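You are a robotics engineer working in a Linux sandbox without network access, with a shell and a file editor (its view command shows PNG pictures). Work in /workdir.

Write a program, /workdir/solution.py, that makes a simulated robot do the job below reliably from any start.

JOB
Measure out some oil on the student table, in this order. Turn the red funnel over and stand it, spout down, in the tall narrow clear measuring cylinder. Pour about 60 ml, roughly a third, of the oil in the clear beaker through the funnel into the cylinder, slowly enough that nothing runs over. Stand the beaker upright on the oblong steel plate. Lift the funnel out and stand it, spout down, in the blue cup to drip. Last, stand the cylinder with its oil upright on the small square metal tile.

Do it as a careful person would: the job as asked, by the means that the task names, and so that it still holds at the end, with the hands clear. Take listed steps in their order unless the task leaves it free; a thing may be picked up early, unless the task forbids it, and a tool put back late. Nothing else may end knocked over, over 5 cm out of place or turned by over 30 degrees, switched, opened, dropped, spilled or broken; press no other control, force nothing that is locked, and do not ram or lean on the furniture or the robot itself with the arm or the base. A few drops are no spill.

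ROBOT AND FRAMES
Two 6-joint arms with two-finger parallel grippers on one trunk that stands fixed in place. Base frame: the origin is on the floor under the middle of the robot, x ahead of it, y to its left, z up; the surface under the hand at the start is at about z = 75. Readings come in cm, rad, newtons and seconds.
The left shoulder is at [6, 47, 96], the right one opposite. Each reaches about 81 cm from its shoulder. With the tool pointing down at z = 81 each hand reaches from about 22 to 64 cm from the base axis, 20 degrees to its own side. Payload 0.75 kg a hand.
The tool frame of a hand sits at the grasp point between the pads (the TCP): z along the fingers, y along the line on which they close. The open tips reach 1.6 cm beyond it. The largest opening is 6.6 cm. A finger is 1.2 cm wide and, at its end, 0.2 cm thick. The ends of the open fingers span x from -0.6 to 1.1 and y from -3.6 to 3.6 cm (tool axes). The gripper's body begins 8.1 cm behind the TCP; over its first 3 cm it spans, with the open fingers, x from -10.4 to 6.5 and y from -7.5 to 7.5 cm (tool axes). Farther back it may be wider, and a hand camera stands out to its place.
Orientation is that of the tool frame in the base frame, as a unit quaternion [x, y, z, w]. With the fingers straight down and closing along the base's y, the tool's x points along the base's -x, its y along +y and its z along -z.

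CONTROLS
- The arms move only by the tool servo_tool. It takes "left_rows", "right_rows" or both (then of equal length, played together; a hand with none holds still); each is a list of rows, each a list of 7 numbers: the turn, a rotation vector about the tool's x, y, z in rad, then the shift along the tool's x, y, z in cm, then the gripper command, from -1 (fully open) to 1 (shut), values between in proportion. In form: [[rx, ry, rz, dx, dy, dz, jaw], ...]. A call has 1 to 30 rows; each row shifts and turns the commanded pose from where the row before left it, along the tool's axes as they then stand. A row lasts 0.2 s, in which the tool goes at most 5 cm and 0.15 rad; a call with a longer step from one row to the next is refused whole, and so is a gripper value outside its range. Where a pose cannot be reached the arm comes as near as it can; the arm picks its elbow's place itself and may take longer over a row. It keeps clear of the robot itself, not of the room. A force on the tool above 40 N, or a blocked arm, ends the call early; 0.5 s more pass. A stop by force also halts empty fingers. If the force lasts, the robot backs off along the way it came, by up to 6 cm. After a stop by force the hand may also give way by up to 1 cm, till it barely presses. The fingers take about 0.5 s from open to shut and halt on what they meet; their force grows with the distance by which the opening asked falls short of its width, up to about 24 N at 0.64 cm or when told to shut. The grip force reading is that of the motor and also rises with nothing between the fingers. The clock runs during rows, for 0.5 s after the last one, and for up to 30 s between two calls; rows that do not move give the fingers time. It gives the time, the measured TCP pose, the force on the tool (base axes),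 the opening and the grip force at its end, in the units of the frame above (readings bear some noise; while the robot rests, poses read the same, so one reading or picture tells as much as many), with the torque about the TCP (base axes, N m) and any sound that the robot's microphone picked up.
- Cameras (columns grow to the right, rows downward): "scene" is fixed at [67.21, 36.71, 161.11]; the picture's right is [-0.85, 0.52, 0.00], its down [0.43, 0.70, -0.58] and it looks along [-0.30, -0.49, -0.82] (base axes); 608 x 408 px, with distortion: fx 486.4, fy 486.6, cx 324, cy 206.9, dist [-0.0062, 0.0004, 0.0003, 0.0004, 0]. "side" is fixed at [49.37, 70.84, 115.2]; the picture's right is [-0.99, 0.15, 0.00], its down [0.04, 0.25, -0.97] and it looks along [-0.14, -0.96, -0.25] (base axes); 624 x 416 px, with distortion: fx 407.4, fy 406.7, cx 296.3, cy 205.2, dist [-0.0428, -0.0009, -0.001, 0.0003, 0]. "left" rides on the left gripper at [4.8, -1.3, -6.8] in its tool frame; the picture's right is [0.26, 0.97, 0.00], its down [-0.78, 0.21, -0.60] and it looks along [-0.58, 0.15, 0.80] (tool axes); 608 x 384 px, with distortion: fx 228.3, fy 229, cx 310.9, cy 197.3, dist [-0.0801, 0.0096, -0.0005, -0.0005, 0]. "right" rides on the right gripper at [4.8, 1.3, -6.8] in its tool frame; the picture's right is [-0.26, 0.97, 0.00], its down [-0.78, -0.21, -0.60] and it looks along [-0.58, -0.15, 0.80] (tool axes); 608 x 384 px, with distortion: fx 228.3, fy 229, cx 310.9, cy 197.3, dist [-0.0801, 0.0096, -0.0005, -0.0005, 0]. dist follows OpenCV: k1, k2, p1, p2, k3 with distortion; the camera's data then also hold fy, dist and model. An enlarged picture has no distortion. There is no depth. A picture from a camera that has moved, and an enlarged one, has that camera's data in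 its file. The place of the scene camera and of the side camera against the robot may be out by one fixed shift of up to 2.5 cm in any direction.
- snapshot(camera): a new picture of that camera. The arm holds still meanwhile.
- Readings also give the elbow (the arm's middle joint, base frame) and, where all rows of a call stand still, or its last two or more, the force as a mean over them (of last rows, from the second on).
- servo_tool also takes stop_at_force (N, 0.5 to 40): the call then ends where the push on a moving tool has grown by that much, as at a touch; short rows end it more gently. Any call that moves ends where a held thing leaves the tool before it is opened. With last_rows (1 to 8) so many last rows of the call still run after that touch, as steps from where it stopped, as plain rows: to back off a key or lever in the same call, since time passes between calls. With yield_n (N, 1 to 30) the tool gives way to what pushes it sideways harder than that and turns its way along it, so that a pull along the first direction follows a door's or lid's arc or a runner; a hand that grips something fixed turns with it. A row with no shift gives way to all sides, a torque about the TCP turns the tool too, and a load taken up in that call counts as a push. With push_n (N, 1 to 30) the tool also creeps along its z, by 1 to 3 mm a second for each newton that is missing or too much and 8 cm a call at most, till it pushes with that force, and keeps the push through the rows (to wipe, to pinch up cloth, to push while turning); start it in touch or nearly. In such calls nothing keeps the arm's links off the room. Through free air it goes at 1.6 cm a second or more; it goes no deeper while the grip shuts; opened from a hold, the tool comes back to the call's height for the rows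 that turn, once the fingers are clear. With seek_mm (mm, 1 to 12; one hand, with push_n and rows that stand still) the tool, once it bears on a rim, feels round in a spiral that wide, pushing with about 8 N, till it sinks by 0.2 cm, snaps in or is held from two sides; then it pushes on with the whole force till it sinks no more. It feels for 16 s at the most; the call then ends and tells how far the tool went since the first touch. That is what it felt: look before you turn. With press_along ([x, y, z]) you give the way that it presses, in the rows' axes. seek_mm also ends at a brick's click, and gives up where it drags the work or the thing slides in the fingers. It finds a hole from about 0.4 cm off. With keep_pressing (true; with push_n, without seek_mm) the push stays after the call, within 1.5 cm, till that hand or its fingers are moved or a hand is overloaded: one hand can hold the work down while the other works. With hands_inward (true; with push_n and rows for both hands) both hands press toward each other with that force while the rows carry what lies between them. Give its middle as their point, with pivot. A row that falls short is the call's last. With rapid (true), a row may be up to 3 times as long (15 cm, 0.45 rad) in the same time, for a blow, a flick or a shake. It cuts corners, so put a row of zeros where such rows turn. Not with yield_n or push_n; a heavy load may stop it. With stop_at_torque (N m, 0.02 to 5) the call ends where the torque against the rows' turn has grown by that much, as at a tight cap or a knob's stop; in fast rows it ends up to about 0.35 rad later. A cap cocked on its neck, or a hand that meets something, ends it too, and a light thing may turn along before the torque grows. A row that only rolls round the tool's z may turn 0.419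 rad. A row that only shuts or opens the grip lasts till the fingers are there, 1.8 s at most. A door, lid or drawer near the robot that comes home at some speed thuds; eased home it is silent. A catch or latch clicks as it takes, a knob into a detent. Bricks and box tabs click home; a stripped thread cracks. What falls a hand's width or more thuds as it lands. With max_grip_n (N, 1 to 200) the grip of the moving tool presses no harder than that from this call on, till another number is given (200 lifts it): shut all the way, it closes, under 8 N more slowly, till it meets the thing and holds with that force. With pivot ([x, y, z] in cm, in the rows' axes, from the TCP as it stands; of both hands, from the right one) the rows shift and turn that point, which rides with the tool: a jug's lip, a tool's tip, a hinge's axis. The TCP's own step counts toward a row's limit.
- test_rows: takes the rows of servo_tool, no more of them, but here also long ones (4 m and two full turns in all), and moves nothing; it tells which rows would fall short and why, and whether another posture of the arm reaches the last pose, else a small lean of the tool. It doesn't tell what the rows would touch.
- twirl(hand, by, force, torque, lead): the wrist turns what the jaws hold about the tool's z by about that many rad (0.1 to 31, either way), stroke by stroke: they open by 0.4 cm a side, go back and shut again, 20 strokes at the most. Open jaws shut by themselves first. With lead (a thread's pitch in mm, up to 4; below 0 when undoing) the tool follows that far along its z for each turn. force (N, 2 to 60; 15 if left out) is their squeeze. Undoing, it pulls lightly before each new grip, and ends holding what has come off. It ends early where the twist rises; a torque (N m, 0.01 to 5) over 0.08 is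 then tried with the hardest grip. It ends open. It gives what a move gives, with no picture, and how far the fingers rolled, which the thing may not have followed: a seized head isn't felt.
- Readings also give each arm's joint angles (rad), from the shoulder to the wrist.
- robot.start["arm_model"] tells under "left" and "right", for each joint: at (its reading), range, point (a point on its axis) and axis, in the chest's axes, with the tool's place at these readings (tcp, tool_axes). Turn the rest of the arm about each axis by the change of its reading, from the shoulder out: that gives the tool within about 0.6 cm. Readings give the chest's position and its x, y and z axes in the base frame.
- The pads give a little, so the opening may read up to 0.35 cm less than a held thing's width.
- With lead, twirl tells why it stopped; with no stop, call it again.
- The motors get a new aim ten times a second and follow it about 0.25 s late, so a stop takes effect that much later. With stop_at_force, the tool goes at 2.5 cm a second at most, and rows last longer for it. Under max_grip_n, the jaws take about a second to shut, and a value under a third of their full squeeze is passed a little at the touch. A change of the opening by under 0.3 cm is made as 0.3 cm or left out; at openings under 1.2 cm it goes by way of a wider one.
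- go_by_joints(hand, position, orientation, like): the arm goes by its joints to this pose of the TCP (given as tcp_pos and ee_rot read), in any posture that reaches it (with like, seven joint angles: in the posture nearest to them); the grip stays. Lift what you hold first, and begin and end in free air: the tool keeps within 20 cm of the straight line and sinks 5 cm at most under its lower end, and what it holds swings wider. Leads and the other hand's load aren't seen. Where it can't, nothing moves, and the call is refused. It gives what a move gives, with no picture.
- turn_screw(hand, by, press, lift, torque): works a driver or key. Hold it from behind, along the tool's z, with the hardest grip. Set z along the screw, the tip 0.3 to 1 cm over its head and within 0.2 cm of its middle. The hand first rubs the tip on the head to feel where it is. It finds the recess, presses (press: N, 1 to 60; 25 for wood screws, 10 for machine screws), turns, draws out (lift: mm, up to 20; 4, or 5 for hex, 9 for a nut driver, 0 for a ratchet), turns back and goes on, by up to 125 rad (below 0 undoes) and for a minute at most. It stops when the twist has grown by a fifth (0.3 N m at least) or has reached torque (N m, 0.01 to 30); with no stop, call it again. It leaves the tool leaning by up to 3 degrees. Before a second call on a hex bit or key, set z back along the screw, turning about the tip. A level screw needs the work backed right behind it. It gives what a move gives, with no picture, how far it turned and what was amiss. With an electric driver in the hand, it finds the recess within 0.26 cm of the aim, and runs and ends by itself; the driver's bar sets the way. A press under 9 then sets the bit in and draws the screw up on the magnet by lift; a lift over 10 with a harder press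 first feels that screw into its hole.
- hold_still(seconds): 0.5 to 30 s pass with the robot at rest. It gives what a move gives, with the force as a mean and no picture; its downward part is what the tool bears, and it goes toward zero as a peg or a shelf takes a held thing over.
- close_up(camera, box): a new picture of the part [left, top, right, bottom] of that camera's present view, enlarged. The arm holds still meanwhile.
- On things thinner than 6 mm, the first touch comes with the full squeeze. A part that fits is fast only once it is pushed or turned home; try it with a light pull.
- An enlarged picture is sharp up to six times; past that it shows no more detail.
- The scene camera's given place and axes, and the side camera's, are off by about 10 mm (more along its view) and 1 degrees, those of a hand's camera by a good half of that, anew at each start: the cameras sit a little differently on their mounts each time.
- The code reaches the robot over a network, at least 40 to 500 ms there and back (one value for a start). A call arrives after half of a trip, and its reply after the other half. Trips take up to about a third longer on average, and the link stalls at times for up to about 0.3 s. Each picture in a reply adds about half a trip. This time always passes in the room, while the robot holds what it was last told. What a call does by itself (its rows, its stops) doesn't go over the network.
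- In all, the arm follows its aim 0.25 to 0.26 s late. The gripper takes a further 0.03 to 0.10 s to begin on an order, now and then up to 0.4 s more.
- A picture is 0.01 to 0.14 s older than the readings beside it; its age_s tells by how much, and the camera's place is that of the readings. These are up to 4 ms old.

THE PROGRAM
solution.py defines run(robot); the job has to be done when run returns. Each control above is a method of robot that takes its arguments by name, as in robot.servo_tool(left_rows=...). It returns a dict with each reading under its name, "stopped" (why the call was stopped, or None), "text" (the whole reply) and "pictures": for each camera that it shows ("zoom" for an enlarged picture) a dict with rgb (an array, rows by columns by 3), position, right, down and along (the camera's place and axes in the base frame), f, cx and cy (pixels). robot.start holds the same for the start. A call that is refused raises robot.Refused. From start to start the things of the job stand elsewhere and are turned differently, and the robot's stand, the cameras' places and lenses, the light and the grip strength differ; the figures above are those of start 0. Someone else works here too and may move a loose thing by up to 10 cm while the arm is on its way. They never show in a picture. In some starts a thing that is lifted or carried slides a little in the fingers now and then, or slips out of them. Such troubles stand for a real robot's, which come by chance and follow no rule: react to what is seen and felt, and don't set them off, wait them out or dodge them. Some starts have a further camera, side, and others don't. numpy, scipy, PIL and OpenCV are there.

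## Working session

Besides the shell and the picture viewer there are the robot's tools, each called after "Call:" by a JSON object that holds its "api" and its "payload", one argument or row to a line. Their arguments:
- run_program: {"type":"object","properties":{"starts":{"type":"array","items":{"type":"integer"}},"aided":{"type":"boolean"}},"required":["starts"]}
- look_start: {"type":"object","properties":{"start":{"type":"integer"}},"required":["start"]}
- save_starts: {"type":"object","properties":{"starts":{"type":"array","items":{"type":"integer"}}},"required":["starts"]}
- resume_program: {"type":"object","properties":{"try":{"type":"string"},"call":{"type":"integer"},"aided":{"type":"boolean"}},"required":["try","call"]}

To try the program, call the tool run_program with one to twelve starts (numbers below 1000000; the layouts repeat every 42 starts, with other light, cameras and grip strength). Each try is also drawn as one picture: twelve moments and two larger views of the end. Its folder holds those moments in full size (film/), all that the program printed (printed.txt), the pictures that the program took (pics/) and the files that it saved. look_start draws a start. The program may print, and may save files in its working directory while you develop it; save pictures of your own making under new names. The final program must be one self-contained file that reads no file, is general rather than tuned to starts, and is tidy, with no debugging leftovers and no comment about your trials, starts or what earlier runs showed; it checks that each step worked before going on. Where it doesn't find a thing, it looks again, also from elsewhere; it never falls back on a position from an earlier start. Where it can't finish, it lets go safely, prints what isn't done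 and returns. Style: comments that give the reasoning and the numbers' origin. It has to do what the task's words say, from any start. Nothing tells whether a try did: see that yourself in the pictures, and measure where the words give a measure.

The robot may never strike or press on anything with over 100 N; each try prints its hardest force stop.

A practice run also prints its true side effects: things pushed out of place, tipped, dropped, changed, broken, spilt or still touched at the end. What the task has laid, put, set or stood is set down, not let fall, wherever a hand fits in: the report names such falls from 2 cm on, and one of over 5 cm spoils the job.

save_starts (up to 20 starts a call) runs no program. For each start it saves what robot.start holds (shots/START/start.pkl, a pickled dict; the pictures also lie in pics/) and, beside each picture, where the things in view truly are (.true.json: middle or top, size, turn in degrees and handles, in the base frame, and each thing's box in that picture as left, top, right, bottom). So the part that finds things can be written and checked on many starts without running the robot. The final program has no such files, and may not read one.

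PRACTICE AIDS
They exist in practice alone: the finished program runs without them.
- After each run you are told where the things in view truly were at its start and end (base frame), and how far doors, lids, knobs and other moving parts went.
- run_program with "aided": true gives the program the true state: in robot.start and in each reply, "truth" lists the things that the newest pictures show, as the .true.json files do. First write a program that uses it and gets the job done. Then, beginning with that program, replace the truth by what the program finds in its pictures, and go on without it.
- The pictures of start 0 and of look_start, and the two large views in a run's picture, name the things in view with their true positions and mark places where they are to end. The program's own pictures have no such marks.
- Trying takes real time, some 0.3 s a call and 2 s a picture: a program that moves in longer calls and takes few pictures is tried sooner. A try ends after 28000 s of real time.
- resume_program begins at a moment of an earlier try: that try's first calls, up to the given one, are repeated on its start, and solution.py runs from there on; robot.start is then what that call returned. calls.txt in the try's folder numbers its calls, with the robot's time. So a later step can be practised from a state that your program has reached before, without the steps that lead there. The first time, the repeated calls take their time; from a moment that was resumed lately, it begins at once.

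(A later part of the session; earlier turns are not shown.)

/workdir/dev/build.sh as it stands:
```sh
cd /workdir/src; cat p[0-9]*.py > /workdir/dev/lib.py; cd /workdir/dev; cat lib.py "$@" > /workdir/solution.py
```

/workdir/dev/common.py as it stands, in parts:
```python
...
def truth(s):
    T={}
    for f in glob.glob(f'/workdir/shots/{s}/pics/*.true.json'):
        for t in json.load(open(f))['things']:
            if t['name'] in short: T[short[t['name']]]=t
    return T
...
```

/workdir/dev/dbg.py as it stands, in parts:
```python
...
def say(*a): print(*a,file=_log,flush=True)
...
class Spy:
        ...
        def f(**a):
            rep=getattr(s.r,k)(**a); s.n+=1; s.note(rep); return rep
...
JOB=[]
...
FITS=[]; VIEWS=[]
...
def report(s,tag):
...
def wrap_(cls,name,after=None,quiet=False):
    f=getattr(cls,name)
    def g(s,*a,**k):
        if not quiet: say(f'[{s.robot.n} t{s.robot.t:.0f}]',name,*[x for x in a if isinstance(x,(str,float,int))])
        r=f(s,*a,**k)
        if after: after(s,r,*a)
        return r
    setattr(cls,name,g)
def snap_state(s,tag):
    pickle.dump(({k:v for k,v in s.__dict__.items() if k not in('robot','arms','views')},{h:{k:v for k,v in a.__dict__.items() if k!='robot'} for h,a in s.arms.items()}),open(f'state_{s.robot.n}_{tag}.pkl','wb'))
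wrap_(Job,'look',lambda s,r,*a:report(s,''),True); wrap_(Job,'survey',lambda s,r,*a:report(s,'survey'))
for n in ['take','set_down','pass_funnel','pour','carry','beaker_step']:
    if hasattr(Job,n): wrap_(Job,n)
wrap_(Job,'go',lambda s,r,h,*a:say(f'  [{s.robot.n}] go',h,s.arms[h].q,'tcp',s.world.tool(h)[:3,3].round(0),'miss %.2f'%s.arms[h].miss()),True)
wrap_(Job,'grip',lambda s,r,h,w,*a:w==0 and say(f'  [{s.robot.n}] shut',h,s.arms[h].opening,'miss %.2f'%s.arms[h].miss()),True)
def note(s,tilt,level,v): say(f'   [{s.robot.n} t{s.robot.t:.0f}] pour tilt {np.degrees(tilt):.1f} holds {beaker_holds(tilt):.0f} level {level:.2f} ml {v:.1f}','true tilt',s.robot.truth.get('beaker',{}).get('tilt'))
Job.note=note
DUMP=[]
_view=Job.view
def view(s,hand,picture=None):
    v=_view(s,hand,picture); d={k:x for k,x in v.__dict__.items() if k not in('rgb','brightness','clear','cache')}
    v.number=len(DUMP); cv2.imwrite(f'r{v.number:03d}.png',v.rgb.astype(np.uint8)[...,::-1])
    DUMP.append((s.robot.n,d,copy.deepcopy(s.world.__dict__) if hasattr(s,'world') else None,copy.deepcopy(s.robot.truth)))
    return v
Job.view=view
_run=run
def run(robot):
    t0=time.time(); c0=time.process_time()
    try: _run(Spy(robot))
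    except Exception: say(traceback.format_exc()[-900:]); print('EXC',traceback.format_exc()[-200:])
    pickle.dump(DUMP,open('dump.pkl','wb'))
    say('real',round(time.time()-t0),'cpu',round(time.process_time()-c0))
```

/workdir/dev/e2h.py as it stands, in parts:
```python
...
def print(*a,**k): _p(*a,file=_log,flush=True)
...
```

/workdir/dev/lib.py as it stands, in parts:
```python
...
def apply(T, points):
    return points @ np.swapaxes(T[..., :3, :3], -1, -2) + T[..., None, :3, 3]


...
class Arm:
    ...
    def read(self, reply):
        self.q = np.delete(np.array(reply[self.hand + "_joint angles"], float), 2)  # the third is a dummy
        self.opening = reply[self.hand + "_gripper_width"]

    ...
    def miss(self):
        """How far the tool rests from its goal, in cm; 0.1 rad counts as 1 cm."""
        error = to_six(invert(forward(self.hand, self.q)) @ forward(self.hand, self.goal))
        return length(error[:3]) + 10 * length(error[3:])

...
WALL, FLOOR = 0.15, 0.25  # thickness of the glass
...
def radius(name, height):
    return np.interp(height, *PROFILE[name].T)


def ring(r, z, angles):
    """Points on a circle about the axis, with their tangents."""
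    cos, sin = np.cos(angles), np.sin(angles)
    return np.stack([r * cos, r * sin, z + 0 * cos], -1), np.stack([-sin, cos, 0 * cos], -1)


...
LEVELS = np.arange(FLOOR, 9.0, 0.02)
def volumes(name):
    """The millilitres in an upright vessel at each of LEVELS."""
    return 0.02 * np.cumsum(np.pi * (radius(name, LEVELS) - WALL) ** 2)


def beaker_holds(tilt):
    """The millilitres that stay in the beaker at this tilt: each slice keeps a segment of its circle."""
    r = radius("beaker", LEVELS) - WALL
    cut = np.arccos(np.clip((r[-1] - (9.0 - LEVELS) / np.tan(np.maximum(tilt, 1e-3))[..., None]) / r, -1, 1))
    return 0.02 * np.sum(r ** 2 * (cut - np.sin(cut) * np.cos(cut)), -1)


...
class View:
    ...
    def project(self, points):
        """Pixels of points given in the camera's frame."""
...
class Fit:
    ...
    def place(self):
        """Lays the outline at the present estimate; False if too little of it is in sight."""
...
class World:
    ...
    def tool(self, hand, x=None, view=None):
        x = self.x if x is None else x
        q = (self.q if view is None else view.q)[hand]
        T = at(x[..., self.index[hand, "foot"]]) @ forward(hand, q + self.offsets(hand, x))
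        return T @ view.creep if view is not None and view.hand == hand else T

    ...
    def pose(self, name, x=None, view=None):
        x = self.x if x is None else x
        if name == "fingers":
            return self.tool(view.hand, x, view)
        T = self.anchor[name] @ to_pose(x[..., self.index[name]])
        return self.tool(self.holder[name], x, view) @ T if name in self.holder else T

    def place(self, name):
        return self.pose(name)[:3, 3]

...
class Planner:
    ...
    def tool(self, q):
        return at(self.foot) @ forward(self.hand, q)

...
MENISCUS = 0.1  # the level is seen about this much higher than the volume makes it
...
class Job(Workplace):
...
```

```bash
cd /workdir/dev && python - <<'EOF'
s=open('dbg.py').read()
a=s.index("def snap_state"); b=s.index("DUMP=[]")
s=s[:a]+'''wrap_(Job,'look',lambda s,r,*a:report(s,''),True); wrap_(Job,'survey',lambda s,r,*a:report(s,'survey'))
wrap_(Job,'look_around',lambda s,r,*a:report(s,'survey'))
for n in ['pick','set_down','pass_funnel','pour','dose','recover','let_go','put_away','stand_clear']: wrap_(Job,n)
_loc=Job.locate
def loc(s,views,name):
    k=len(FITS); _loc(s,views,name); FITS[k:]=[f for f in FITS[k:] if f.ok]
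    if s.robot.n>14 or name in s.lost: say('   locate',name,'LOST' if name in s.lost else s.world.place(name))
Job.locate=loc
wrap_(Job,'follow',lambda s,r,h,p,pace,*a:pace>0.5 and say(f'  [{s.robot.n}] go',h[0],s.arms[h].q,'tcp',s.world.tool(h)[:3,3].round(0),'miss %.2f'%s.arms[h].miss()),True)
wrap_(Job,'grip',lambda s,r,h,w,*a:w==0 and say(f'  [{s.robot.n}] shut',h,s.arms[h].opening,'miss %.2f'%s.arms[h].miss()),True)
_lev=oil_level
def oil_level(before,view,T,known):
    s=JOB[0]; r=_lev(before,view,T,known); tilt=np.arccos(s.world.pose('beaker')[2,2].clip(-1,1)); im=view.rgb.astype(np.uint8)
    for p in view.project(apply(T,ring(radius('cylinder',r)-WALL,r,np.arange(24)*np.pi/12)[0])): cv2.circle(im,tuple(p.round().astype(int).tolist()),1,(0,255,0),-1)
    cv2.imwrite(f'v{view.number:03d}.jpg',im[...,::-1])
    say(f'   [{s.robot.n} t{s.robot.t:.0f}] v{view.number} tilt {np.degrees(tilt):.1f}/{s.robot.truth.get("beaker",{}).get("tilt")} holds {beaker_holds(tilt):.0f} of {s.oil:.0f} level {r:.2f} ml {np.interp(r-MENISCUS,LEVELS,volumes("cylinder")):.1f}')
    return r
def attempt(s,action):
    try: action(); return True
    except (Trouble,s.robot.Refused) as t:
        report(s,'survey'); say(f'[{s.robot.n}] TROUBLE',t,[f.name for f in traceback.extract_tb(sys.exc_info()[2]) if f.name not in('g','f','attempt','<lambda>')]); print('Trouble:',t); return False
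Job.attempt=attempt
'''+s[b:]
s=s.replace("say('real',round(time.time()-t0),'cpu',round(time.process_time()-c0))","import resource; say('real',round(time.time()-t0),'cpu',round(time.process_time()-c0),'MB',resource.getrusage(0).ru_maxrss//1024)")
open('dbg.py','w').write(s)
EOF
cd /workdir; bash dev/build.sh dbg.py; python -c "import solution" ; rm -f log.txt
```

```text
(no output)
```

Call:
{"api": "run_program", "payload": {
  "starts": [252,261,275,281,264,268,256,272],
  "aided": true
}}

```text
start 252: the program ran to its end; ended at 318 s after 152 calls; force stops 2, the hardest at 40 N; side effects: sample new is still touched; sample new does not stay where it was left; picture: runs/016_start252/film.png
truly, at the start (base frame, cm): funnel middle [41.0, -24.0, 81.2], turned 149.0 degrees; measuring cylinder middle [51.8, -8.1, 83.5], turned 113.0 degrees; fresh oil beaker middle [28.2, 14.8, 79.5], turned 87.0 degrees; steel slide plate middle [56.7, 12.1, 75.6], turned 120.0 degrees; condensate cup middle [58.2, -18.3, 79.5], turned 118.0 degrees; polished metal tile middle [38.2, -4.7, 75.4], turned 95.0 degrees
truly, at the end (base frame, cm): funnel middle [51.9, -9.2, 91.3], turned -79.0 degrees; measuring cylinder middle [51.8, -8.1, 83.5], turned 113.0 degrees; fresh oil beaker middle [57.2, -3.0, 102.6], turned -176.0 degrees; steel slide plate middle [56.7, 12.1, 75.6], turned 120.0 degrees; condensate cup middle [58.2, -18.3, 79.5], turned 118.0 degrees; polished metal tile middle [38.2, -4.7, 75.4], turned 95.0 degrees; results sheet middle [76.0, -15.0, 75.0], its own corners [[64.7, -29.3, 75.1], [85.7, -30.4, 75.1], [87.3, -0.7, 75.1], [66.3, 0.4, 75.0]], 100% lying open; exercise sheet middle [40.0, -51.0, 75.0], its own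 corners [[23.8, -42.7, 75.0], [26.7, -63.5, 75.0], [56.2, -59.3, 75.0], [53.2, -38.5, 75.0]], 100% lying open
Trouble: the left arm cannot go straight there
Trouble: the beaker cannot be tipped over the funnel
Trouble: the beaker cannot be tipped over the funnel
Trouble: the beaker cannot be tipped over the funnel
Trouble: the beaker cannot be tipped over the funnel
Trouble: the beaker cannot be tipped over the funnel
Trouble: the beaker cannot be tipped over the funnel
Trouble: the beaker cannot be tipped over the funnel
Trouble: the beaker cannot be tipped over the funnel
Trouble: the beaker cannot be tipped over the funnel
Trouble: the beaker cannot be tipped over the funnel
Trouble: the beaker cannot be tipped over the funnel
Trouble: the beaker cannot be tipped over the funnel
Trouble: the beaker cannot be tipped over the funnel
Trouble: the beaker cannot be tipped over the funnel
Trouble: the left arm was stopped (stopped in row 11 (left hand): the force on the tool passed its limit at 40 N (the readings are from after the stop); the commanded pose is now the measured one)
Trouble: the left arm was stopped (stopped in row 5 (left hand): the force on the tool passed its limit at 40 N (the readings are from after the stop); the commanded pose is now the measured one)
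Poured about 0 ml. Not done: pour the oil; stand the beaker on the plate; stand the funnel in the cup; stand the cylinder on the tile.

start 261: the program ran to its end; ended at 739 s after 337 calls; force stops 0; side effects: none; picture: runs/016_start261/film.png
truly, at the start (base frame, cm): funnel middle [43.7, -11.7, 81.2], turned 172.0 degrees; measuring cylinder middle [56.1, -11.8, 83.5], turned 11.0 degrees; fresh oil beaker middle [52.0, 1.6, 79.5], turned 77.0 degrees; steel slide plate middle [54.0, 23.9, 75.6], turned 116.0 degrees; condensate cup middle [56.5, -19.6, 79.5], turned -90.0 degrees; polished metal tile middle [24.9, 4.3, 75.4], turned -50.0 degrees
truly, at the end (base frame, cm): funnel middle [56.0, -18.9, 82.0], turned 128.0 degrees; measuring cylinder middle [25.2, 4.6, 84.4], turned 3.0 degrees; valve stand middle [769.3, -213.5, 115.4], turned -90.0 degrees; fresh oil beaker middle [53.9, 23.6, 80.7], turned 50.0 degrees; steel slide plate middle [54.0, 23.9, 75.6], turned 116.0 degrees; condensate cup middle [56.6, -19.7, 79.5], turned -89.0 degrees; polished metal tile middle [24.9, 4.3, 75.4], turned -49.0 degrees; exercise sheet middle [40.0, -46.0, 75.0], its own corners [[23.8, -37.7, 75.0], [26.8, -58.5, 75.0], [56.2, -54.3, 75.0], [53.2, -33.5, 75.0]], 100% lying open; index card middle [33.0, 52.0, 75.1], turned -86.0 degrees
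Trouble: the left arm was stopped (stopped in row 8 (left hand): the held thing left the tool; the commanded pose is now the measured one)
Trouble: no free way for the left arm
Trouble: no free way for the left arm
Trouble: no free way for the left arm
Trouble: no free way for the left arm
Trouble: no free way for the left arm
Trouble: no free way for the left arm
Poured about 57 ml. All is done.

start 275: the program ran to its end; ended at 587 s after 250 calls; force stops 0; side effects: none; picture: runs/016_start275/film.png
truly, at the start (base frame, cm): funnel middle [47.7, -24.9, 81.2], turned -128.0 degrees; measuring cylinder middle [57.2, 10.1, 83.5], turned -134.0 degrees; fresh oil beaker middle [45.4, 20.1, 79.5], turned -144.0 degrees; steel slide plate middle [66.7, 25.7, 75.6], turned 50.0 degrees; condensate cup middle [70.0, -25.2, 79.5], turned -147.0 degrees; polished metal tile middle [55.8, 0.1, 75.4], turned 179.0 degrees
truly, at the end (base frame, cm): funnel middle [69.3, -24.3, 82.0], turned 144.0 degrees; measuring cylinder middle [56.1, 0.3, 84.4], turned -157.0 degrees; valve stand middle [789.2, -218.7, 115.4], turned -90.0 degrees; fresh oil beaker middle [67.1, 25.6, 80.7], turned -143.0 degrees; steel slide plate middle [66.7, 25.7, 75.6], turned 50.0 degrees; condensate cup middle [70.0, -25.1, 79.5], turned -148.0 degrees; polished metal tile middle [55.8, 0.1, 75.4], turned 179.0 degrees
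Poured about 61 ml. All is done.

start 281: the program ran to its end; ended at 644 s after 254 calls; force stops 0; side effects: none; picture: runs/016_start281/film.png
truly, at the start (base frame, cm): funnel middle [35.4, -13.1, 81.2], turned -64.0 degrees; measuring cylinder middle [48.8, 23.8, 83.5], turned -101.0 degrees; fresh oil beaker middle [39.8, 28.8, 79.5], turned 130.0 degrees; steel slide plate middle [58.5, 21.5, 75.6], turned 90.0 degrees; condensate cup middle [52.7, -4.6, 79.5], turned -146.0 degrees; polished metal tile middle [38.9, 8.3, 75.4], turned -113.0 degrees
truly, at the end (base frame, cm): funnel middle [52.2, -5.6, 82.0], turned -112.0 degrees; measuring cylinder middle [39.2, 7.8, 84.4], turned -164.0 degrees; valve stand middle [774.3, -213.5, 115.4], turned -90.0 degrees; fresh oil beaker middle [58.5, 21.2, 80.7], turned 152.0 degrees; steel slide plate middle [58.5, 21.5, 75.6], turned 90.0 degrees; condensate cup middle [52.7, -4.7, 79.5], turned -147.0 degrees; polished metal tile middle [38.9, 8.3, 75.4], turned -113.0 degrees; exercise sheet middle [45.0, -46.0, 75.0], its own corners [[28.8, -37.7, 75.0], [31.8, -58.5, 75.0], [61.2, -54.3, 75.0], [58.2, -33.5, 75.0]], 100% lying open; index card middle [38.0, 52.0, 75.1], turned -86.0 degrees
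Trouble: no free way for the left arm
Trouble: the beaker is not seen in its place
Poured about 57 ml. All is done.

start 264: the program ran to its end; ended at 484 s after 237 calls; force stops 0; side effects: none; picture: runs/016_start264/film.png
truly, at the start (base frame, cm): funnel middle [36.1, -13.3, 81.2], turned -123.0 degrees; measuring cylinder middle [55.3, 10.8, 83.5], turned -169.0 degrees; fresh oil beaker middle [47.0, 24.6, 79.5], turned -130.0 degrees; steel slide plate middle [67.2, 16.3, 75.6], turned 8.0 degrees; condensate cup middle [64.3, -5.2, 79.5], turned 55.0 degrees; polished metal tile middle [38.3, 8.2, 75.4], turned -99.0 degrees
truly, at the end (base frame, cm): funnel middle [63.9, -6.1, 81.9], turned -116.0 degrees; measuring cylinder middle [38.6, 8.5, 84.4], turned 177.0 degrees; valve stand middle [779.3, -208.5, 115.4], turned -90.0 degrees; fresh oil beaker middle [67.5, 16.3, 80.7], turned -162.0 degrees; steel slide plate middle [67.2, 16.3, 75.6], turned 8.0 degrees; condensate cup middle [64.3, -5.2, 79.5], turned 55.0 degrees; polished metal tile middle [38.3, 8.2, 75.4], turned -99.0 degrees; exercise sheet middle [50.0, -41.0, 75.0], its own corners [[33.8, -32.7, 75.0], [36.8, -53.5, 75.0], [66.2, -49.3, 75.0], [63.2, -28.5, 75.0]], 100% lying open
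Poured about 56 ml. All is done.

start 268: the program ran to its end; ended at 823 s after 390 calls; force stops 16, the hardest at 40 N; side effects: funnel is still touched; picture: runs/016_start268/film.png
truly, at the start (base frame, cm): funnel middle [42.9, -23.9, 81.2], turned 14.0 degrees; measuring cylinder middle [62.3, -8.4, 83.5], turned -168.0 degrees; fresh oil beaker middle [53.5, 9.0, 79.5], turned -92.0 degrees; steel slide plate middle [69.2, 17.7, 75.6], turned 114.0 degrees; condensate cup middle [73.7, -18.5, 79.5], turned 61.0 degrees; polished metal tile middle [41.9, -7.4, 75.4], turned 56.0 degrees
truly, at the end (base frame, cm): funnel middle [75.1, -20.1, 88.6], turned -25.0 degrees; measuring cylinder middle [45.1, 0.1, 83.5], turned -143.0 degrees; valve stand middle [784.2, -223.7, 115.4], turned -90.0 degrees; fresh oil beaker middle [69.3, 17.3, 80.7], turned -72.0 degrees; steel slide plate middle [69.2, 17.7, 75.6], turned 114.0 degrees; condensate cup middle [74.4, -19.3, 79.5], turned 63.0 degrees; polished metal tile middle [41.9, -7.4, 75.4], turned 56.0 degrees; results sheet middle [91.0, -20.0, 75.0], its own corners [[79.7, -34.3, 75.1], [100.7, -35.4, 75.1], [102.3, -5.7, 75.1], [81.3, -4.6, 75.0]], 100% lying open; index card middle [48.0, 42.0, 75.1], turned -86.0 degrees; exercise sheet middle [55.0, -56.0, 75.0], its own corners [[38.8, -47.7, 75.0], [41.7, -68.5, 75.0], [71.2, -64.3, 75.0], [68.2, -43.6, 75.0]], 100% lying open; safety goggles middle [90.0, -60.0, 78.7], turned -60.0 degrees
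s now the measured one)
Trouble: the right arm was stopped (stopped in row 3 (right hand): the force on the tool passed its limit at 40 N (the readings are from after the stop); the commanded pose is now the measured one)
Trouble: the right arm was stopped (stopped in row 10 (right hand): the force on the tool passed its limit at 40 N (the readings are from after the stop); the commanded pose is now the measured one)
Trouble: the right arm was stopped (stopped in row 17 (right hand): the force on the tool passed its limit at 40 N (the readings are from after the stop); the commanded pose is now the measured one)
Trouble: the right arm was stopped (stopped in row 2 (right hand): the force on the tool passed its limit at 40 N (the readings are from after the stop); the commanded pose is now the measured one)
Trouble: the right arm was stopped (stopped in row 14 (right hand): the force on the tool passed its limit at 40 N (the readings are from after the stop); the commanded pose is now the measured one)
Trouble: the right arm was stopped (stopped in row 17 (right hand): the force on the tool passed its limit at 40 N (the readings are from after the stop); the commanded pose is now the measured one)
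Trouble: the right arm was stopped (stopped in row 10 (right hand): the force on the tool passed its limit at 40 N (the readings are from after the stop); the commanded pose is now the measured one)
Trouble: the right arm was stopped (stopped in row 14 (right hand): the force on the tool passed its limit at 40 N (the readings are from after the stop); the commanded pose is now the measured one)
Trouble: the right arm was stopped (stopped in row 15 (right hand): the force on the tool passed its limit at 40 N (the readings are from after the stop); the commanded pose is now the measured one)
Trouble: the right arm was stopped (stopped in row 11 (right hand): the force on the tool passed its limit at 40 N (the readings are from after the stop); the commanded pose is now the measured one)
Trouble: the right arm was stopped (stopped in row 3 (right hand): the force on the tool passed its limit at 40 N (the readings are from after the stop); the commanded pose is now the measured one)
Trouble: the right arm was stopped (stopped in row 11 (right hand): the force on the tool passed its limit at 40 N (the readings are from after the stop); the commanded pose is now the measured one)
Poured about 37 ml. Not done: stand the funnel in the cup; stand the cylinder on the tile.

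start 256: the program ran to its end; ended at 565 s after 253 calls; force stops 0; side effects: none; picture: runs/016_start256/film.png
truly, at the start (base frame, cm): funnel middle [42.4, -21.1, 81.2], turned -33.0 degrees; measuring cylinder middle [51.1, -0.6, 83.5], turned 54.0 degrees; fresh oil beaker middle [38.9, 9.6, 79.5], turned -152.0 degrees; steel slide plate middle [56.6, 15.6, 75.6], turned -106.0 degrees; condensate cup middle [59.1, -18.9, 79.5], turned 85.0 degrees; polished metal tile middle [31.3, -5.3, 75.4], turned -2.0 degrees
truly, at the end (base frame, cm): funnel middle [59.6, -18.0, 82.0], turned 83.0 degrees; measuring cylinder middle [31.4, -5.2, 84.4], turned 138.0 degrees; valve stand middle [769.3, -213.5, 115.4], turned -90.0 degrees; fresh oil beaker middle [56.7, 15.6, 80.7], turned -160.0 degrees; steel slide plate middle [56.6, 15.6, 75.6], turned -106.0 degrees; condensate cup middle [59.2, -18.9, 79.5], turned 85.0 degrees; polished metal tile middle [31.3, -5.3, 75.4], turned -2.0 degrees; exercise sheet middle [40.0, -46.0, 75.0], its own corners [[23.8, -37.7, 75.0], [26.8, -58.5, 75.0], [56.2, -54.3, 75.0], [53.2, -33.5, 75.0]], 100% lying open; index card middle [33.0, 52.0, 75.1], turned -86.0 degrees
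Trouble: the beaker is not seen in its place
Poured about 59 ml. All is done.

start 272: the program ran to its end; ended at 617 s after 257 calls; force stops 3, the hardest at 40 N; side effects: none; picture: runs/016_start272/film.png
truly, at the start (base frame, cm): funnel middle [35.9, -9.0, 81.2], turned 25.0 degrees; measuring cylinder middle [56.9, 6.8, 83.5], turned -101.0 degrees; fresh oil beaker middle [29.9, 23.3, 79.5], turned 96.0 degrees; steel slide plate middle [56.4, 30.4, 75.6], turned 60.0 degrees; condensate cup middle [51.3, -10.4, 79.5], turned 91.0 degrees; polished metal tile middle [42.1, 17.1, 75.4], turned -61.0 degrees
truly, at the end (base frame, cm): funnel middle [51.6, -9.5, 82.0], turned 79.0 degrees; measuring cylinder middle [42.5, 17.0, 84.4], turned -114.0 degrees; valve stand middle [769.2, -213.7, 115.4], turned -90.0 degrees; fresh oil beaker middle [56.5, 30.3, 80.7], turned 156.0 degrees; steel slide plate middle [56.4, 30.4, 75.6], turned 60.0 degrees; condensate cup middle [51.3, -10.4, 79.5], turned 91.0 degrees; polished metal tile middle [42.1, 17.1, 75.4], turned -61.0 degrees; exercise sheet middle [40.0, -46.0, 75.0], its own corners [[23.8, -37.7, 75.0], [26.7, -58.5, 75.0], [56.2, -54.3, 75.0], [53.2, -33.5, 75.0]], 100% lying open; index card middle [33.0, 52.0, 75.1], turned -86.0 degrees
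Trouble: the left arm was stopped (stopped in row 4 (left hand): the force on the tool passed its limit at 40 N (the readings are from after the stop); the commanded pose is now the measured one)
Trouble: the left arm was stopped (stopped in row 8 (left hand): the force on the tool passed its limit at 40 N (the readings are from after the stop); the commanded pose is now the measured one)
Trouble: the left arm was stopped (stopped in row 9 (left hand): the force on the tool passed its limit at 40 N (the readings are from after the stop); the commanded pose is now the measured one)
Poured about 56 ml. All is done.
```

```bash
cd /workdir/runs; tail -qn1 016*/log.txt; cut -c1-200 016_start252/log.txt | sed -n '/pour$/,$p' | head -60; echo ...;  cut -c1-200 016_start252/log.txt | tail -25
```

```text
real 671 cpu 27 MB 223
real 1709 cpu 33 MB 225
real 2457 cpu 41 MB 225
real 1515 cpu 30 MB 217
real 2321 cpu 39 MB 246
real 1868 cpu 33 MB 221
real 1628 cpu 30 MB 235
real 1872 cpu 37 MB 226
[74 t182] pour
[74 t182] pick beaker
  [75] go r [ 1.37  0.08  1.86 -0.4   0.55  0.54] tcp [21. -1. 99.] miss 0.23
  [77] go l [ 0.5   0.58  1.4   0.6   1.16 -2.63] tcp [45. 14. 89.] miss 0.26
   v27 r  cup* 18/18 fun* 50/50 pla* 52/52 til* 40/40 cyl* 54/54 bea* 59/62
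  [79] go l [ 0.4   0.84  1.57  0.87  1.55 -2.58] tcp [34. 19. 80.] miss 0.34
   v28 l  til* 39/40 bea* 32/58
   v29 l  til* 38/40 bea* 34/58
   v30 l  til* 26/29 bea* 37/58
  [87] shut left 6.24 miss 0.07
   v31 l  til* 17/17 bea* 36/50
   v32 r  cup* 17/17 fun* 50/50 pla* 52/52 til* 40/40 cyl* 48/54 bea* 43/55
   err  bea [ 0.08 -0.22  0.33] tilt 1/0 z79.2
  [91] go r [ 0.96 -0.22  2.3  -0.74  0.41  0.96] tcp [ 34. -20.  98.] miss 0.23
  [92] go l [ 0.63  0.67  1.09  1.02  1.36 -1.7 ] tcp [ 41.   1. 100.] miss 0.48
   v33 r  cup* 52/52 fun* 59/64 pla* 52/52 til* 21/21 cyl* 48/55
   err  bea [ 0.23 -0.19  0.58] tilt 5/5 z96.1
  [94] go l [ 0.67  0.85  0.74  0.81  0.79 -1.03] tcp [ 55.  -5. 102.] miss 0.34
   v34 l  fun* 18/21 bea* 37/51
   v35 r  cup* 52/52 fun* 59/64 pla* 52/52 til* 21/21 cyl* 50/54 bea!* 14/52 bea!* 28/55 bea!* 26/48
   err  bea [ 0.17  0.43 -0.06] tilt 5/5 z98.0
[96 t228] dose left
   err  fun [0.46 0.   0.2 ] cyl [0.7  0.05 0.01] bea [0.22 0.3  0.21] tilt 0/1 z99.7 pla [ 0.48 -0.07 -0.01] cup [ 0.55 -0.19 -0.  ] til [0.39 0.13 0.05]
[99] TROUBLE the left arm cannot go straight there ['next_step', 'pour', 'dose', 'tip', 'along']
[99 t239] recover
   v37 l  bea* 34/52
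   v38 r  cup* 52/52 fun* 59/66 pla* 52/52 til* 20/20 cyl* 52/54 bea* 29/53
   err  bea [ 0.32 -0.03  0.03] tilt 1/1 z99.6
[102 t240] pour
   err  fun [0.47 0.04 0.2 ] cyl [0.7  0.09 0.01] bea [ 0.32 -0.03  0.03] tilt 1/1 z99.6 pla [ 0.44 -0.07 -0.01] cup [ 0.56 -0.16 -0.  ] til [0.39 0.14 0.05]
[102] TROUBLE the beaker cannot be tipped over the funnel ['next_step', 'pour']
[102 t240] recover
   v39 l  fun!* 12/13 bea* 37/53
   v40 r  cup* 52/52 fun* 58/66 pla* 52/52 til* 20/20 cyl* 52/54 bea!* 28/53 bea!* 28/53 bea!* 18/53
   err  bea [ 0.26 -0.1   0.21] tilt 1/2 z99.4
[105 t244] pour
   err  fun [0.49 0.04 0.2 ] cyl [0.72 0.12 0.01] bea [ 0.26 -0.1   0.21] tilt 1/2 z99.4 pla [ 0.43 -0.08 -0.01] cup [ 0.56 -0.16 -0.  ] til [0.38 0.14 0.05]
[105] TROUBLE the beaker cannot be tipped over the funnel ['next_step', 'pour']
[105 t244] recover
   v41 l  fun!* 12/13 bea* 38/53
   v42 r  cup* 52/52 fun* 63/66 pla* 52/52 til* 20/20 cyl* 52/54 bea!* 27/53 bea!* 27/53 bea!* 13/39
   err  bea [ 0.35 -0.09  0.22] tilt 0/2 z99.3
[108 t247] pour
   err  fun [0.49 0.05 0.21] cyl [0.73 0.14 0.01] bea [ 0.35 -0.09  0.22] tilt 0/2 z99.3 pla [ 0.41 -0.08 -0.01] cup [ 0.55 -0.16 -0.  ] til [0.38 0.15 0.05]
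[108] TROUBLE the beaker cannot be tipped over the funnel ['next_step', 'pour']
[108 t247] recover
   v43 l  fun!* 12/13 bea* 42/53
   v44 r  cup* 52/52 fun* 61/66 pla* 52/52 til* 20/20 cyl* 52/54 bea* 35/53
   err  bea [ 0.43 -0.17  0.01] tilt 1/2 z99.2
[111 t250] pour
   err  fun [0.47 0.08 0.24] cyl [0.74 0.18 0.01] bea [ 0.43 -0.17  0.01] tilt 1/2 z99.2 pla [ 0.4  -0.06 -0.01] cup [ 0.57 -0.13 -0.  ] til [0.38 0.18 0.05]
[111] TROUBLE the beaker cannot be tipped over the funnel ['next_step', 'pour']
[111 t250] recover
   v45 l  bea* 40/53
   v46 r  cup* 52/52 fun* 59/66 pla* 52/52 til* 20/20 cyl* 52/54 bea* 31/53
   err  bea [ 0.39 -0.21  0.03] tilt 1/2 z99.2
[114 t254] pour
   err  fun [0.47 0.09 0.25] cyl [0.75 0.2  0.01] bea [ 0.39 -0.21  0.03] tilt 1/2 z99.2 pla [ 0.39 -0.04 -0.01] cup [ 0.58 -0.12 -0.  ] til [0.38 0.19 0.05]
[114] TROUBLE the beaker cannot be tipped over the funnel ['next_step', 'pour']
[114 t254] recover
...
[138] TROUBLE the beaker cannot be tipped over the funnel ['next_step', 'pour']
[138 t280] recover
   v63 l  bea* 46/53
   v64 r  cup* 52/52 fun* 66/70 pla* 52/52 til* 19/19 cyl* 52/54 bea* 33/53
   err  bea [ 0.32 -0.26  0.11] tilt 2/2 z98.9
[141 t283] pour
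   err  fun [0.36 0.07 0.29] cyl [0.77 0.25 0.  ] bea [ 0.32 -0.26  0.11] tilt 2/2 z98.9 pla [ 0.37  0.   -0.01] cup [ 0.58 -0.08  0.  ] til [0.37 0.23 0.05]
[141] TROUBLE the beaker cannot be tipped over the funnel ['next_step', 'pour']
[141 t283] put_away
[141 t283] set_down beaker
  [143] go r [-0.18 -0.1   2.15  0.96  1.22 -1.92] tcp [ 40. -38. 101.] miss 0.10
   STOPPED 144 stopped in row 11 (left hand): the force on the tool passed its limit at 40 N (the readings are from after the stop); the commanded pose is now the measured one
   err  fun [0.36 0.07 0.29] cyl [0.77 0.25 0.  ] bea [-0.58 -1.06 -1.39] tilt 2/4 z100.2 pla [ 0.37  0.   -0.01] cup [ 0.58 -0.08  0.  ] til [0.37 0.23 0.05]
[145] TROUBLE the left arm was stopped (stopped in row 11 (left hand): the force on the tool passed its limit at 40 N (the readings are from after the stop); the commanded pose is now the measured one
[145 t298] set_down beaker
  [147] go r [ 0.66 -0.25  2.49 -1.58 -0.38  1.29] tcp [ 33. -20.  97.] miss 0.37
   STOPPED 148 stopped in row 5 (left hand): the force on the tool passed its limit at 40 N (the readings are from after the stop); the commanded pose is now the measured one
   err  fun [0.36 0.07 0.29] cyl [0.77 0.25 0.  ] bea [-1.09 -1.33  1.69] tilt 5/6 z98.1 pla [ 0.37  0.   -0.01] cup [ 0.58 -0.08  0.  ] til [0.37 0.23 0.05]
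[149] TROUBLE the left arm was stopped (stopped in row 5 (left hand): the force on the tool passed its limit at 40 N (the readings are from after the stop); the commanded pose is now the measured one)
[149 t311] stand_clear
  [150] go r [ 0.61 -0.47  1.99  0.01  0.98 -0.11] tcp [ 34. -28. 111.] miss 0.56
   v65 l  bea* 37/54
   v66 r  cup* 52/52 fun* 63/68 pla* 52/52 til* 28/28 cyl* 50/52 bea* 41/51
   err  bea [ 0.34 -0.11  0.24] tilt 6/6 z97.7
real 671 cpu 27 MB 223
```

```bash
cd /workdir/runs; for r in 016*; do echo $r; grep -E "tilt [0-9.]+/.* holds" $r/log.txt | awk '{printf "%s:%s→%s ", $5,$7,$13} END{print $9}'; done
```

```text
016_start252

016_start256
36.8/36:174→0.3 47.1/47:145→0.3 55.0/55:116→17.4 55.0/55:116→22.7 55.0/55:116→21.9 61.2/61:87→49.1 61.2/61:87→47.4 63.4/64:76→58.0 0.2/1:243→58.6 154
016_start261
36.9/35:173→0.3 47.6/46:143→0.3 55.6/54:113→7.7 55.6/54:113→11.1 55.6/54:113→9.3 61.9/60:84→30.7 61.9/60:84→29.1 68.0/66:56→56.9 68.0/67:56→58.3 0.3/2:242→56.9 154
016_start264
36.6/40:174→0.3 47.2/51:145→17.1 47.2/51:145→0.3 54.9/58:116→20.8 54.9/58:116→19.0 61.5/65:85→45.5 61.5/65:85→47.1 64.0/68:74→58.3 0.3/3:242→55.5 154
016_start268
36.8/30:174→0.3 47.4/40:144→0.3 55.3/48:114→0.3 61.6/55:85→12.7 61.6/55:85→12.7 68.6/61:54→37.0 68.6/62:54→37.2 0.2/8:243→36.7 154
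016_start272
37.3/38:173→0.3 47.8/49:143→0.3 55.9/57:112→18.4 55.9/57:112→21.6 55.9/57:112→21.3 62.1/64:83→43.3 62.1/64:83→40.8 65.9/67:65→58.0 0.6/3:242→56.1 147
016_start275
37.1/36:173→0.3 47.7/47:143→0.3 55.3/55:114→21.3 55.3/55:114→20.6 61.8/61:84→49.4 61.8/61:84→49.1 64.1/64:74→61.4 0.3/1:242→61.2 154
016_start281
36.9/32:173→0.3 48.0/43:142→0.3 55.8/51:112→10.1 55.8/51:112→13.4 55.8/51:112→13.4 62.2/58:82→36.7 62.2/58:82→40.8 62.2/58:82→39.4 66.3/62:64→57.5 0.6/4:242→57.5 154
```

```bash
cd /workdir/runs; cut -c1-170 016_start272/log.txt | grep -B7 -A6 STOPPED | grep -v "err  fun" ; echo =======; cut -c1-170 016_start268/log.txt | grep -v "err  fun.*cyl" | grep -B14 -A22 -m1 STOPPED; cat 016_start272/calls.txt | sed -n '140,150p' | cut -c1-250
```

```text
  [170] go l [0.74 0.62 0.78 0.24 0.94 2.02] tcp [ 52.   0. 108.] miss 0.40
   v62 r  cup* 52/52 pla* 37/38 til* 25/25 cyl* 55/76 bea* 47/60 fun* 62/63
  [172] go l [0.9  0.92 0.53 0.12 1.08 1.98] tcp [47. -8. 97.] miss 0.29
   v63 l  cup* 22/23 cyl* 27/30 fun* 28/28
   v64 r  cup* 50/50 pla* 17/19 til* 24/24 cyl* 21/25 fun* 65/67
   STOPPED 175 stopped in row 4 (left hand): the force on the tool passed its limit at 40 N (the readings are from after the stop); the commanded pose is now the measured
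[176] TROUBLE the left arm was stopped (stopped in row 4 (left hand): the force on the tool passed its limit at 40 N (the readings are from after the stop); the commanded
[176 t449] recover
   v65 l  cup* 20/21 cyl* 24/33 fun* 28/28
   v66 r  cup* 49/49 pla!* 0/11 til* 24/24 cyl* 18/22 fun* 63/67
--
  [180] go r [-0.21 -0.25  2.46  1.13  1.01 -2.02] tcp [ 37. -38.  98.] miss 0.27
   v67 r  cup* 50/50 pla* 35/38 til* 40/40 cyl* 28/40 bea* 55/60 fun* 56/58
  [182] go l [0.91 0.9  0.58 0.11 1.04 1.97] tcp [47. -8. 97.] miss 0.36
   v68 l  cup* 21/23 cyl* 23/30 fun* 26/26
   v69 r  cup* 50/50 pla* 35/38 til* 40/40 cyl* 38/49 bea* 55/60 fun* 55/60
   STOPPED 186 stopped in row 8 (left hand): the force on the tool passed its limit at 40 N (the readings are from after the stop); the commanded pose is now the measured
[187] TROUBLE the left arm was stopped (stopped in row 8 (left hand): the force on the tool passed its limit at 40 N (the readings are from after the stop); the commanded
[187 t466] recover
   v70 l  cup* 17/20 cyl* 26/33 fun* 28/28
   v71 r  cup* 49/49 pla* 34/38 til* 39/40 cyl* 25/36 bea* 53/60 fun* 53/53
--
  [191] go r [-0.7  -0.35  2.37  0.89  1.48 -2.06] tcp [ 32. -48. 102.] miss 0.27
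   v72 r  cup* 49/50 pla* 34/38 til* 40/40 cyl* 26/40 bea* 54/60 fun* 51/53
  [193] go l [0.91 0.91 0.55 0.12 1.06 1.96] tcp [47. -8. 97.] miss 0.13
   v73 l  cup* 19/22 cyl* 26/30 fun* 26/26
   v74 r  cup* 50/50 pla* 35/38 til* 40/40 cyl* 32/46 bea* 55/60 fun* 55/59
   STOPPED 197 stopped in row 9 (left hand): the force on the tool passed its limit at 40 N (the readings are from after the stop); the commanded pose is now the measured
[198] TROUBLE the left arm was stopped (stopped in row 9 (left hand): the force on the tool passed its limit at 40 N (the readings are from after the stop); the commanded
[198 t482] recover
   v75 l  cup* 18/20 cyl* 19/33 fun* 26/26
   v76 r  cup* 49/50 pla* 34/38 til* 39/40 cyl* 29/39 bea* 54/60 fun* 50/53
=======
   v69 r  fun* 58/67 pla* 20/20 til* 27/27 cyl* 32/46
  [204] shut right 0.28 miss 0.47
   v70 r  pla* 25/25 til* 40/40 cyl!* 22/71 cyl!* 32/68 bea* 23/27 fun* 38/44
   v71 l  cup* 52/52 til* 21/21 cyl* 23/27 fun* 60/64
   err  fun [ 0.86 -0.04  0.16] tilt 4/175 z94.6
[208 t489] set_down funnel cup
  [209] go l [ 0.49  0.58  1.24  0.85  0.64 -1.12] tcp [60. 10. 99.] miss 1.99
  [210] go r [ 0.57  0.76  0.55 -0.04  1.13 -1.84] tcp [ 64. -12. 106.] miss 0.66
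   v72 l  cup* 52/52 fun* 65/68
   err  fun [ 1.01 -0.26  0.13] tilt 11/169 z93.9
  [212] go r [ 0.41  0.98  0.4  -0.15  1.17 -1.93] tcp [ 71. -23.  97.] miss 0.54
   v73 r  cup* 37/42 fun* 39/44
   v74 l  cup* 52/52 fun* 61/64
   err  fun [ 0.92 -0.22  0.12] tilt 1/179 z85.2
   STOPPED 215 stopped in row 15 (right hand): the force on the tool passed its limit at 40 N (the readings are from after the stop); the commanded pose is now the measur
[216] TROUBLE the right arm was stopped (stopped in row 15 (right hand): the force on the tool passed its limit at 40 N (the readings are from after the stop); the comman
[216 t508] recover
   v75 r  cup* 36/37 fun* 38/42
   v76 l  cup* 50/50 fun* 58/63
   err  fun [ 0.9  -0.23  0.16] tilt 1/178 z83.6
[219 t510] set_down funnel cup
  [220] go l [ 0.49  0.58  1.25  0.85  0.64 -1.12] tcp [59. 10. 99.] miss 1.86
   v77 l  cup* 50/50 fun* 58/63
   err  fun [ 0.94 -0.28  0.17] tilt 1/178 z83.6
  [222] go r [ 0.41  0.96  0.41 -0.15  1.16 -1.94] tcp [ 71. -23.  98.] miss 1.28
   v78 r  cup* 40/43 fun* 41/44
   v79 l  cup* 52/52 fun* 61/64
   err  fun [ 0.98 -0.39  0.16] tilt 1/179 z86.5
   STOPPED 225 stopped in row 3 (right hand): the force on the tool passed its limit at 40 N (the readings are from after the stop); the commanded pose is now the measure
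[226] TROUBLE the right arm was stopped (stopped in row 3 (right hand): the force on the tool passed its limit at 40 N (the readings are from after the stop); the command
[226 t518] recover
   v80 r  cup* 39/40 fun* 36/40
   v81 l  cup* 50/50 fun* 58/61
   err  fun [ 0.94 -0.33  0.16] tilt 2/178 z83.2
[229 t520] set_down funnel cup
  [230] go l [ 0.74  0.81  0.58  0.    1.22 -0.04] tcp [ 55.   3. 101.] miss 0.13
   v82 l  cup* 49/49 pla* 17/17 bea* 21/33 fun* 58/62
140 373.5 s servo_tool
141 375.0 s servo_tool
142 378.7 s servo_tool
143 379.1 s snapshot
144 379.9 s snapshot
145 383.7 s servo_tool
146 384.1 s snapshot
147 386.3 s servo_tool
148 388.4 s servo_tool
149 390.9 s servo_tool
150 396.6 s servo_tool
```

```bash
cd /workdir/runs; ls 016_start272 | grep -v -E "^[rv][0-9]" ; ls 004_start0 005_start0 | head -30; cat ../dev/fr.py ../dev/mot0.py | head -90; cut -c1-170 016_start261/log.txt | grep -v "err  fun.*cyl" | grep -B14 -A32 -m1 STOPPED
```

```text
calls.txt
dump.pkl
film
film.png
log.txt
pics
printed.txt
solution.py
004_start0:
calls.txt
film
film.png
pics
printed.txt
solution.py

005_start0:
calls.txt
film
film.png
pics
printed.txt
solution.py
from kin import *
import pickle,glob
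from scipy.optimize import least_squares
np.set_printoptions(precision=4,suppress=True,linewidth=200)
def torque(h,q):
    def pe(q):
        T,e,w=fk(h,q); return np.array([e[2],w[2],T[2,2]*20,T[2,0]*20])
    return np.array([(pe(q+1e-4*np.eye(6)[i])-pe(q))/1e-4 for i in range(6)])/30
for hh in ['left','right']:
  for fs in [['006_start1'],['006_start4'],['006_start19'],['007_start19','008_start19','009_start19']]:
    R=[]
    for f in fs:
        D=pickle.load(open(f'/workdir/runs/{f}/data.pkl','rb'))['log']; last={}
        for h,c,m,F in D:
            if c is None or h!=hh: continue
            l=last.get(h,(c,m)); last[h]=(c,m); R.append((m,m-l[1],c-m,torque(h,m)))
    o=f'{hh[0]} {fs[0]:12s}'
    for i in range(6):
        S=[r for r in R if abs(r[1][i])>0.012 and abs(r[2]).max()<0.07]
        t=np.array([r[3][i]@[0.6,1,0.6,-0.05] for r in S]); s=np.array([np.sign(r[1][i]) for r in S]); e=np.array([r[2][i] for r in S])*1000
        A=np.stack([t*0+1,t,s,s*abs(t)],1); r=least_squares(lambda x:np.r_[A@x-e,x*[.2,.1,.01,.1]]/2,np.zeros(4),loss='soft_l1')
        o+=f' |{i} n{len(S)} '+' '.join('%.0f'%v for v in r.x)+' r%.1f'%(np.median(abs(A@r.x-e))*1.48)
    print(o)
print(torque('left',np.array([0,0.6,2,0,-1,0]))@[0.6,1,0.6,-0.05])
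import pickle
np.set_printoptions(precision=2,suppress=True,linewidth=200)
def inv(T): return pose(T[:3,:3].T,-T[:3,:3].T@T[:3,3])
class Bot:
    def __init__(s,robot):
        s.robot=robot; s.r=robot.start; s.C={h:read_pose(s.r,h) for h in SH}; s.jaw={h:-1 for h in SH}; s.log=[]; s.n=0; s.pics=[]
        s.truth={t['name']:t for t in s.r.get('truth',[])}
    def got(s,r,h):
        s.r=r; s.n+=1
        for t in r.get('truth',[]): s.truth[t['name']]=t
        if r['stopped']:
            print('STOP',r['stopped'])
            if 'measured one' in r['stopped']: s.C[h]=read_pose(r,h)
        s.log.append((h,ik(h,s.C[h],q6(r,h)),q6(r,h),r[h+'_wrist_force']))
    def rows(s,h,Ts,jaw=None,**k):
        J=[s.jaw[h]]*len(Ts) if jaw is None else np.broadcast_to(jaw,len(Ts))
        for i in range(0,len(Ts),30):
            rows=[]
            for T,j in zip(Ts[i:i+30],J[i:i+30]):
                D=inv(s.C[h])@T; rows.append([*map(float,logr(D[:3,:3])),*map(float,D[:3,3]),float(j)]); s.C[h]=T; s.jaw[h]=j
            s.got(s.robot.servo_tool(**{h+'_rows':rows},**k),h)
            if s.r['stopped']: break
    def line(s,h,T,v=1.5,w=0.07,**k):
        A=s.C[h]; d=T[:3,3]-A[:3,3]; r=logr(A[:3,:3].T@T[:3,:3]); n=int(max(1,np.ceil(1.5*max(np.linalg.norm(d)/v,np.linalg.norm(r)/w))))
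        t=np.arange(1,n+1)/n; t=t*t*(3-2*t)
        s.rows(h,[pose(A[:3,:3]@rotv(r*u),A[:3,3]+d*u) for u in t],**k)
    def joints(s,h,T,like=None):
        q=ik(h,T,q6(s.r,h) if like is None else like)
        assert q is not None
        r=s.robot.go_by_joints(hand=h,position=list(map(float,T[:3,3])),orientation=list(map(float,Rot.from_matrix(T[:3,:3]).as_quat())),like=[*map(float,q[:2]),0.,*map(float,q[2:])])
        s.C[h]=T; s.got(r,h)
    def jrows(s,h,T,like=None):
        q0=ik(h,s.C[h],q6(s.r,h)); q=ik(h,T,q0 if like is None else like)
        n=int(np.ceil(1.5*max(np.abs(q-q0).max()/0.08,np.abs(q-q0)[:3].max()/0.04)))+1; t=np.arange(1,n+1)/n; t=t*t*(3-2*t)
        s.rows(h,[fk(h,q0+(q-q0)*u)[0] for u in t]); print('jrows',q,q6(s.r,h))
    def M(s,h): return read_pose(s.r,h)
    def settle(s,h,T,n=4,tol=0.12):
        for i in range(n):
            M=s.M(h); d=T[:3,3]-M[:3,3]; r=logr(T[:3,:3]@M[:3,:3].T)
            if np.linalg.norm(d)<tol and np.linalg.norm(r)<0.01: break
            s.line(h,pose(rotv(r)@s.C[h][:3,:3],s.C[h][:3,3]+d))
    def rel(s,h,d,**k):
        T=s.C[h].copy(); T[:3,3]+=d; s.line(h,T,**k)
    def grip(s,h,w,n=4,**k):
        s.rows(h,[s.C[h]]*n,jaw=1-2*w/6.6,**k)
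    def snap(s,cam,tag=''):
        r=s.robot.snapshot(camera=cam); s.n+=1
        for t in r.get('truth',[]): s.truth[t['name']]=t
        s.pics.append(dict(cam=cam,tag=tag,pic=r['pictures'][cam],r={k:v for k,v in s.r.items() if k not in('pictures','text')},truth=dict(s.truth))); return r['pictures'][cam]
    def zoom(s,cam,X,half,p=None,tag=''):
        p=p or s.robot.start['pictures'][cam]; d=np.array(X)-p['position']; z=d@p['along']; u,v=p['cx']+p['f']*(d@p['right'])/z, p['cy']+p['f']*(d@p['down'])/z; k=p['f']*half/z
        H,W=p['rgb'].shape[:2]
        box=[int(max(0,u-k*1.5)),int(max(0,v-k)),int(min(W,u+k*1.5)),int(min(H,v+k))]
        if box[2]-box[0]<20 or box[3]-box[1]<20: return
        r=s.robot.close_up(camera=cam,box=box); s.n+=1
        for t in r.get('truth',[]): s.truth[t['name']]=t
        s.pics.append(dict(cam=cam,tag=tag,pic=r['pictures']['zoom'],r={k:v for k,v in s.r.items() if k not in('pictures','text')},truth=dict(s.truth)))
    def say(s,h,tag,name=None):
        M=s.M(h); t=s.truth.get(name,{})
        print(s.n,tag,'t',s.r['time'],'M',M[:3,3],'M-C',M[:3,3]-s.C[h][:3,3],'q',q6(s.r,h),'F',s.r[h+'_wrist_force'],'w',s.r[h+'_gripper_width'],s.r[h+'_gripper_force'],{k:v for k,v in t.items() if k not in('name','size')})
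    def dump(s):
        pickle.dump(dict(log=s.log,pics=s.pics),open('data.pkl','wb'))
def azim(h,p): return np.arctan2(p[1]-SH[h][1],p[0]-SH[h][0])
def axis_xy(t):
    c=np.array(t['centre'][:2])
    if t['name']=='funnel': a=np.radians(t['yaw']); c=c-np.array([np.cos(a),np.sin(a)])
[108 t228] pour
[108 t228] pick beaker
  [109] go r [ 0.78  0.08  1.85  0.04  0.56 -0.04] tcp [ 40. -12.  99.] miss 0.16
  [112] go l [ 0.35  0.5   1.58  1.17  0.93 -1.79] tcp [51. 15. 94.] miss 0.26
   v40 r  cup* 52/52 fun* 35/36 pla* 52/52 cyl* 23/35 bea* 61/62
  [114] go l [ 0.48  0.87  1.42  1.4   0.77 -2.02] tcp [52.  8. 80.] miss 0.10
   v41 l  bea* 48/58
   v42 l  bea* 33/58
   v43 l  bea* 35/58
  [121] shut left 6.28 miss 0.22
   v44 l  bea* 32/48
   v45 r  cup* 52/52 fun* 34/35 cyl* 20/35 bea* 41/52
   err  bea [ 0.35 -0.19  0.03] tilt 2/1 z78.4
  [125] go r [ 1.25 -0.15  2.24 -0.7   0.49  1.  ] tcp [ 24. -11.  97.] miss 0.16
   STOPPED 126 stopped in row 8 (left hand): the held thing left the tool; the commanded pose is now the measured one
[127] TROUBLE the left arm was stopped (stopped in row 8 (left hand): the held thing left the tool; the commanded pose is now the measured one) ['next_step', 'pour', 'go_
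[127 t271] recover
[132 t283] look_around
  [133] go l [ 0.37  0.77  0.64  0.31  1.6  -1.17] tcp [58. 21. 99.] miss 0.22
  [135] go l [-0.14  0.09  1.47  0.71  1.5  -1.46] tcp [ 48.  40. 111.] miss 0.32
  [137] go r [ 1.07 -0.01  1.86 -0.48  0.76  0.79] tcp [ 34. -10. 103.] miss 0.89
  [139] go r [ 0.21  0.65  0.87  0.73  1.49 -1.41] tcp [ 58. -23. 103.] miss 0.88
   locate beaker [55.39  0.83 75.  ]
[140 t301] pour
[140 t301] pick beaker
  [141] go r [ 0.08  0.18  1.8   1.    1.05 -1.73] tcp [ 49. -29.  99.] miss 0.85
  [144] go l [ 0.35  0.78  1.39 -1.9  -0.43  1.02] tcp [63. 18. 84.] miss 0.41
   v50 r  cup* 30/31 fun* 20/20 pla* 36/36 til* 23/24 cyl* 48/49 bea* 59/64
  [146] go l [ 0.55  0.84  1.4  -1.86 -0.55  1.42] tcp [54.  7. 80.] miss 0.19
   v51 l  bea* 45/62
   v52 l  bea* 36/58
   v53 l  bea* 33/58
  [155] shut left 6.23 miss 0.35
   v54 l  bea* 33/48
   v55 r  cup* 30/31 fun* 20/20 til* 22/22 cyl* 49/49 bea* 42/53
   err  bea [ 0.41 -0.11 -0.05] tilt 1/1 z78.5
  [159] go r [ 0.33  0.19  2.04  1.18  0.95 -2.01] tcp [ 40. -20.  93.] miss 0.83
[159] TROUBLE no free way for the left arm ['next_step', 'pour', 'go_near', 'way']
[159 t346] recover
   v56 l  bea* 35/48
   v57 r  cup* 18/18 fun* 62/66 pla* 23/24 til* 39/40 cyl* 52/55 bea* 37/45
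   err  bea [ 0.56 -0.08 -0.16] tilt 1/1 z78.6
[162 t348] pour
  [163] go r [ 0.43  0.17  1.85  0.89  0.96 -1.62] tcp [ 41. -17.  97.] miss 0.98
[163] TROUBLE no free way for the left arm ['next_step', 'pour', 'go_near', 'way']
[163 t351] recover
   v58 l  bea* 35/48
```

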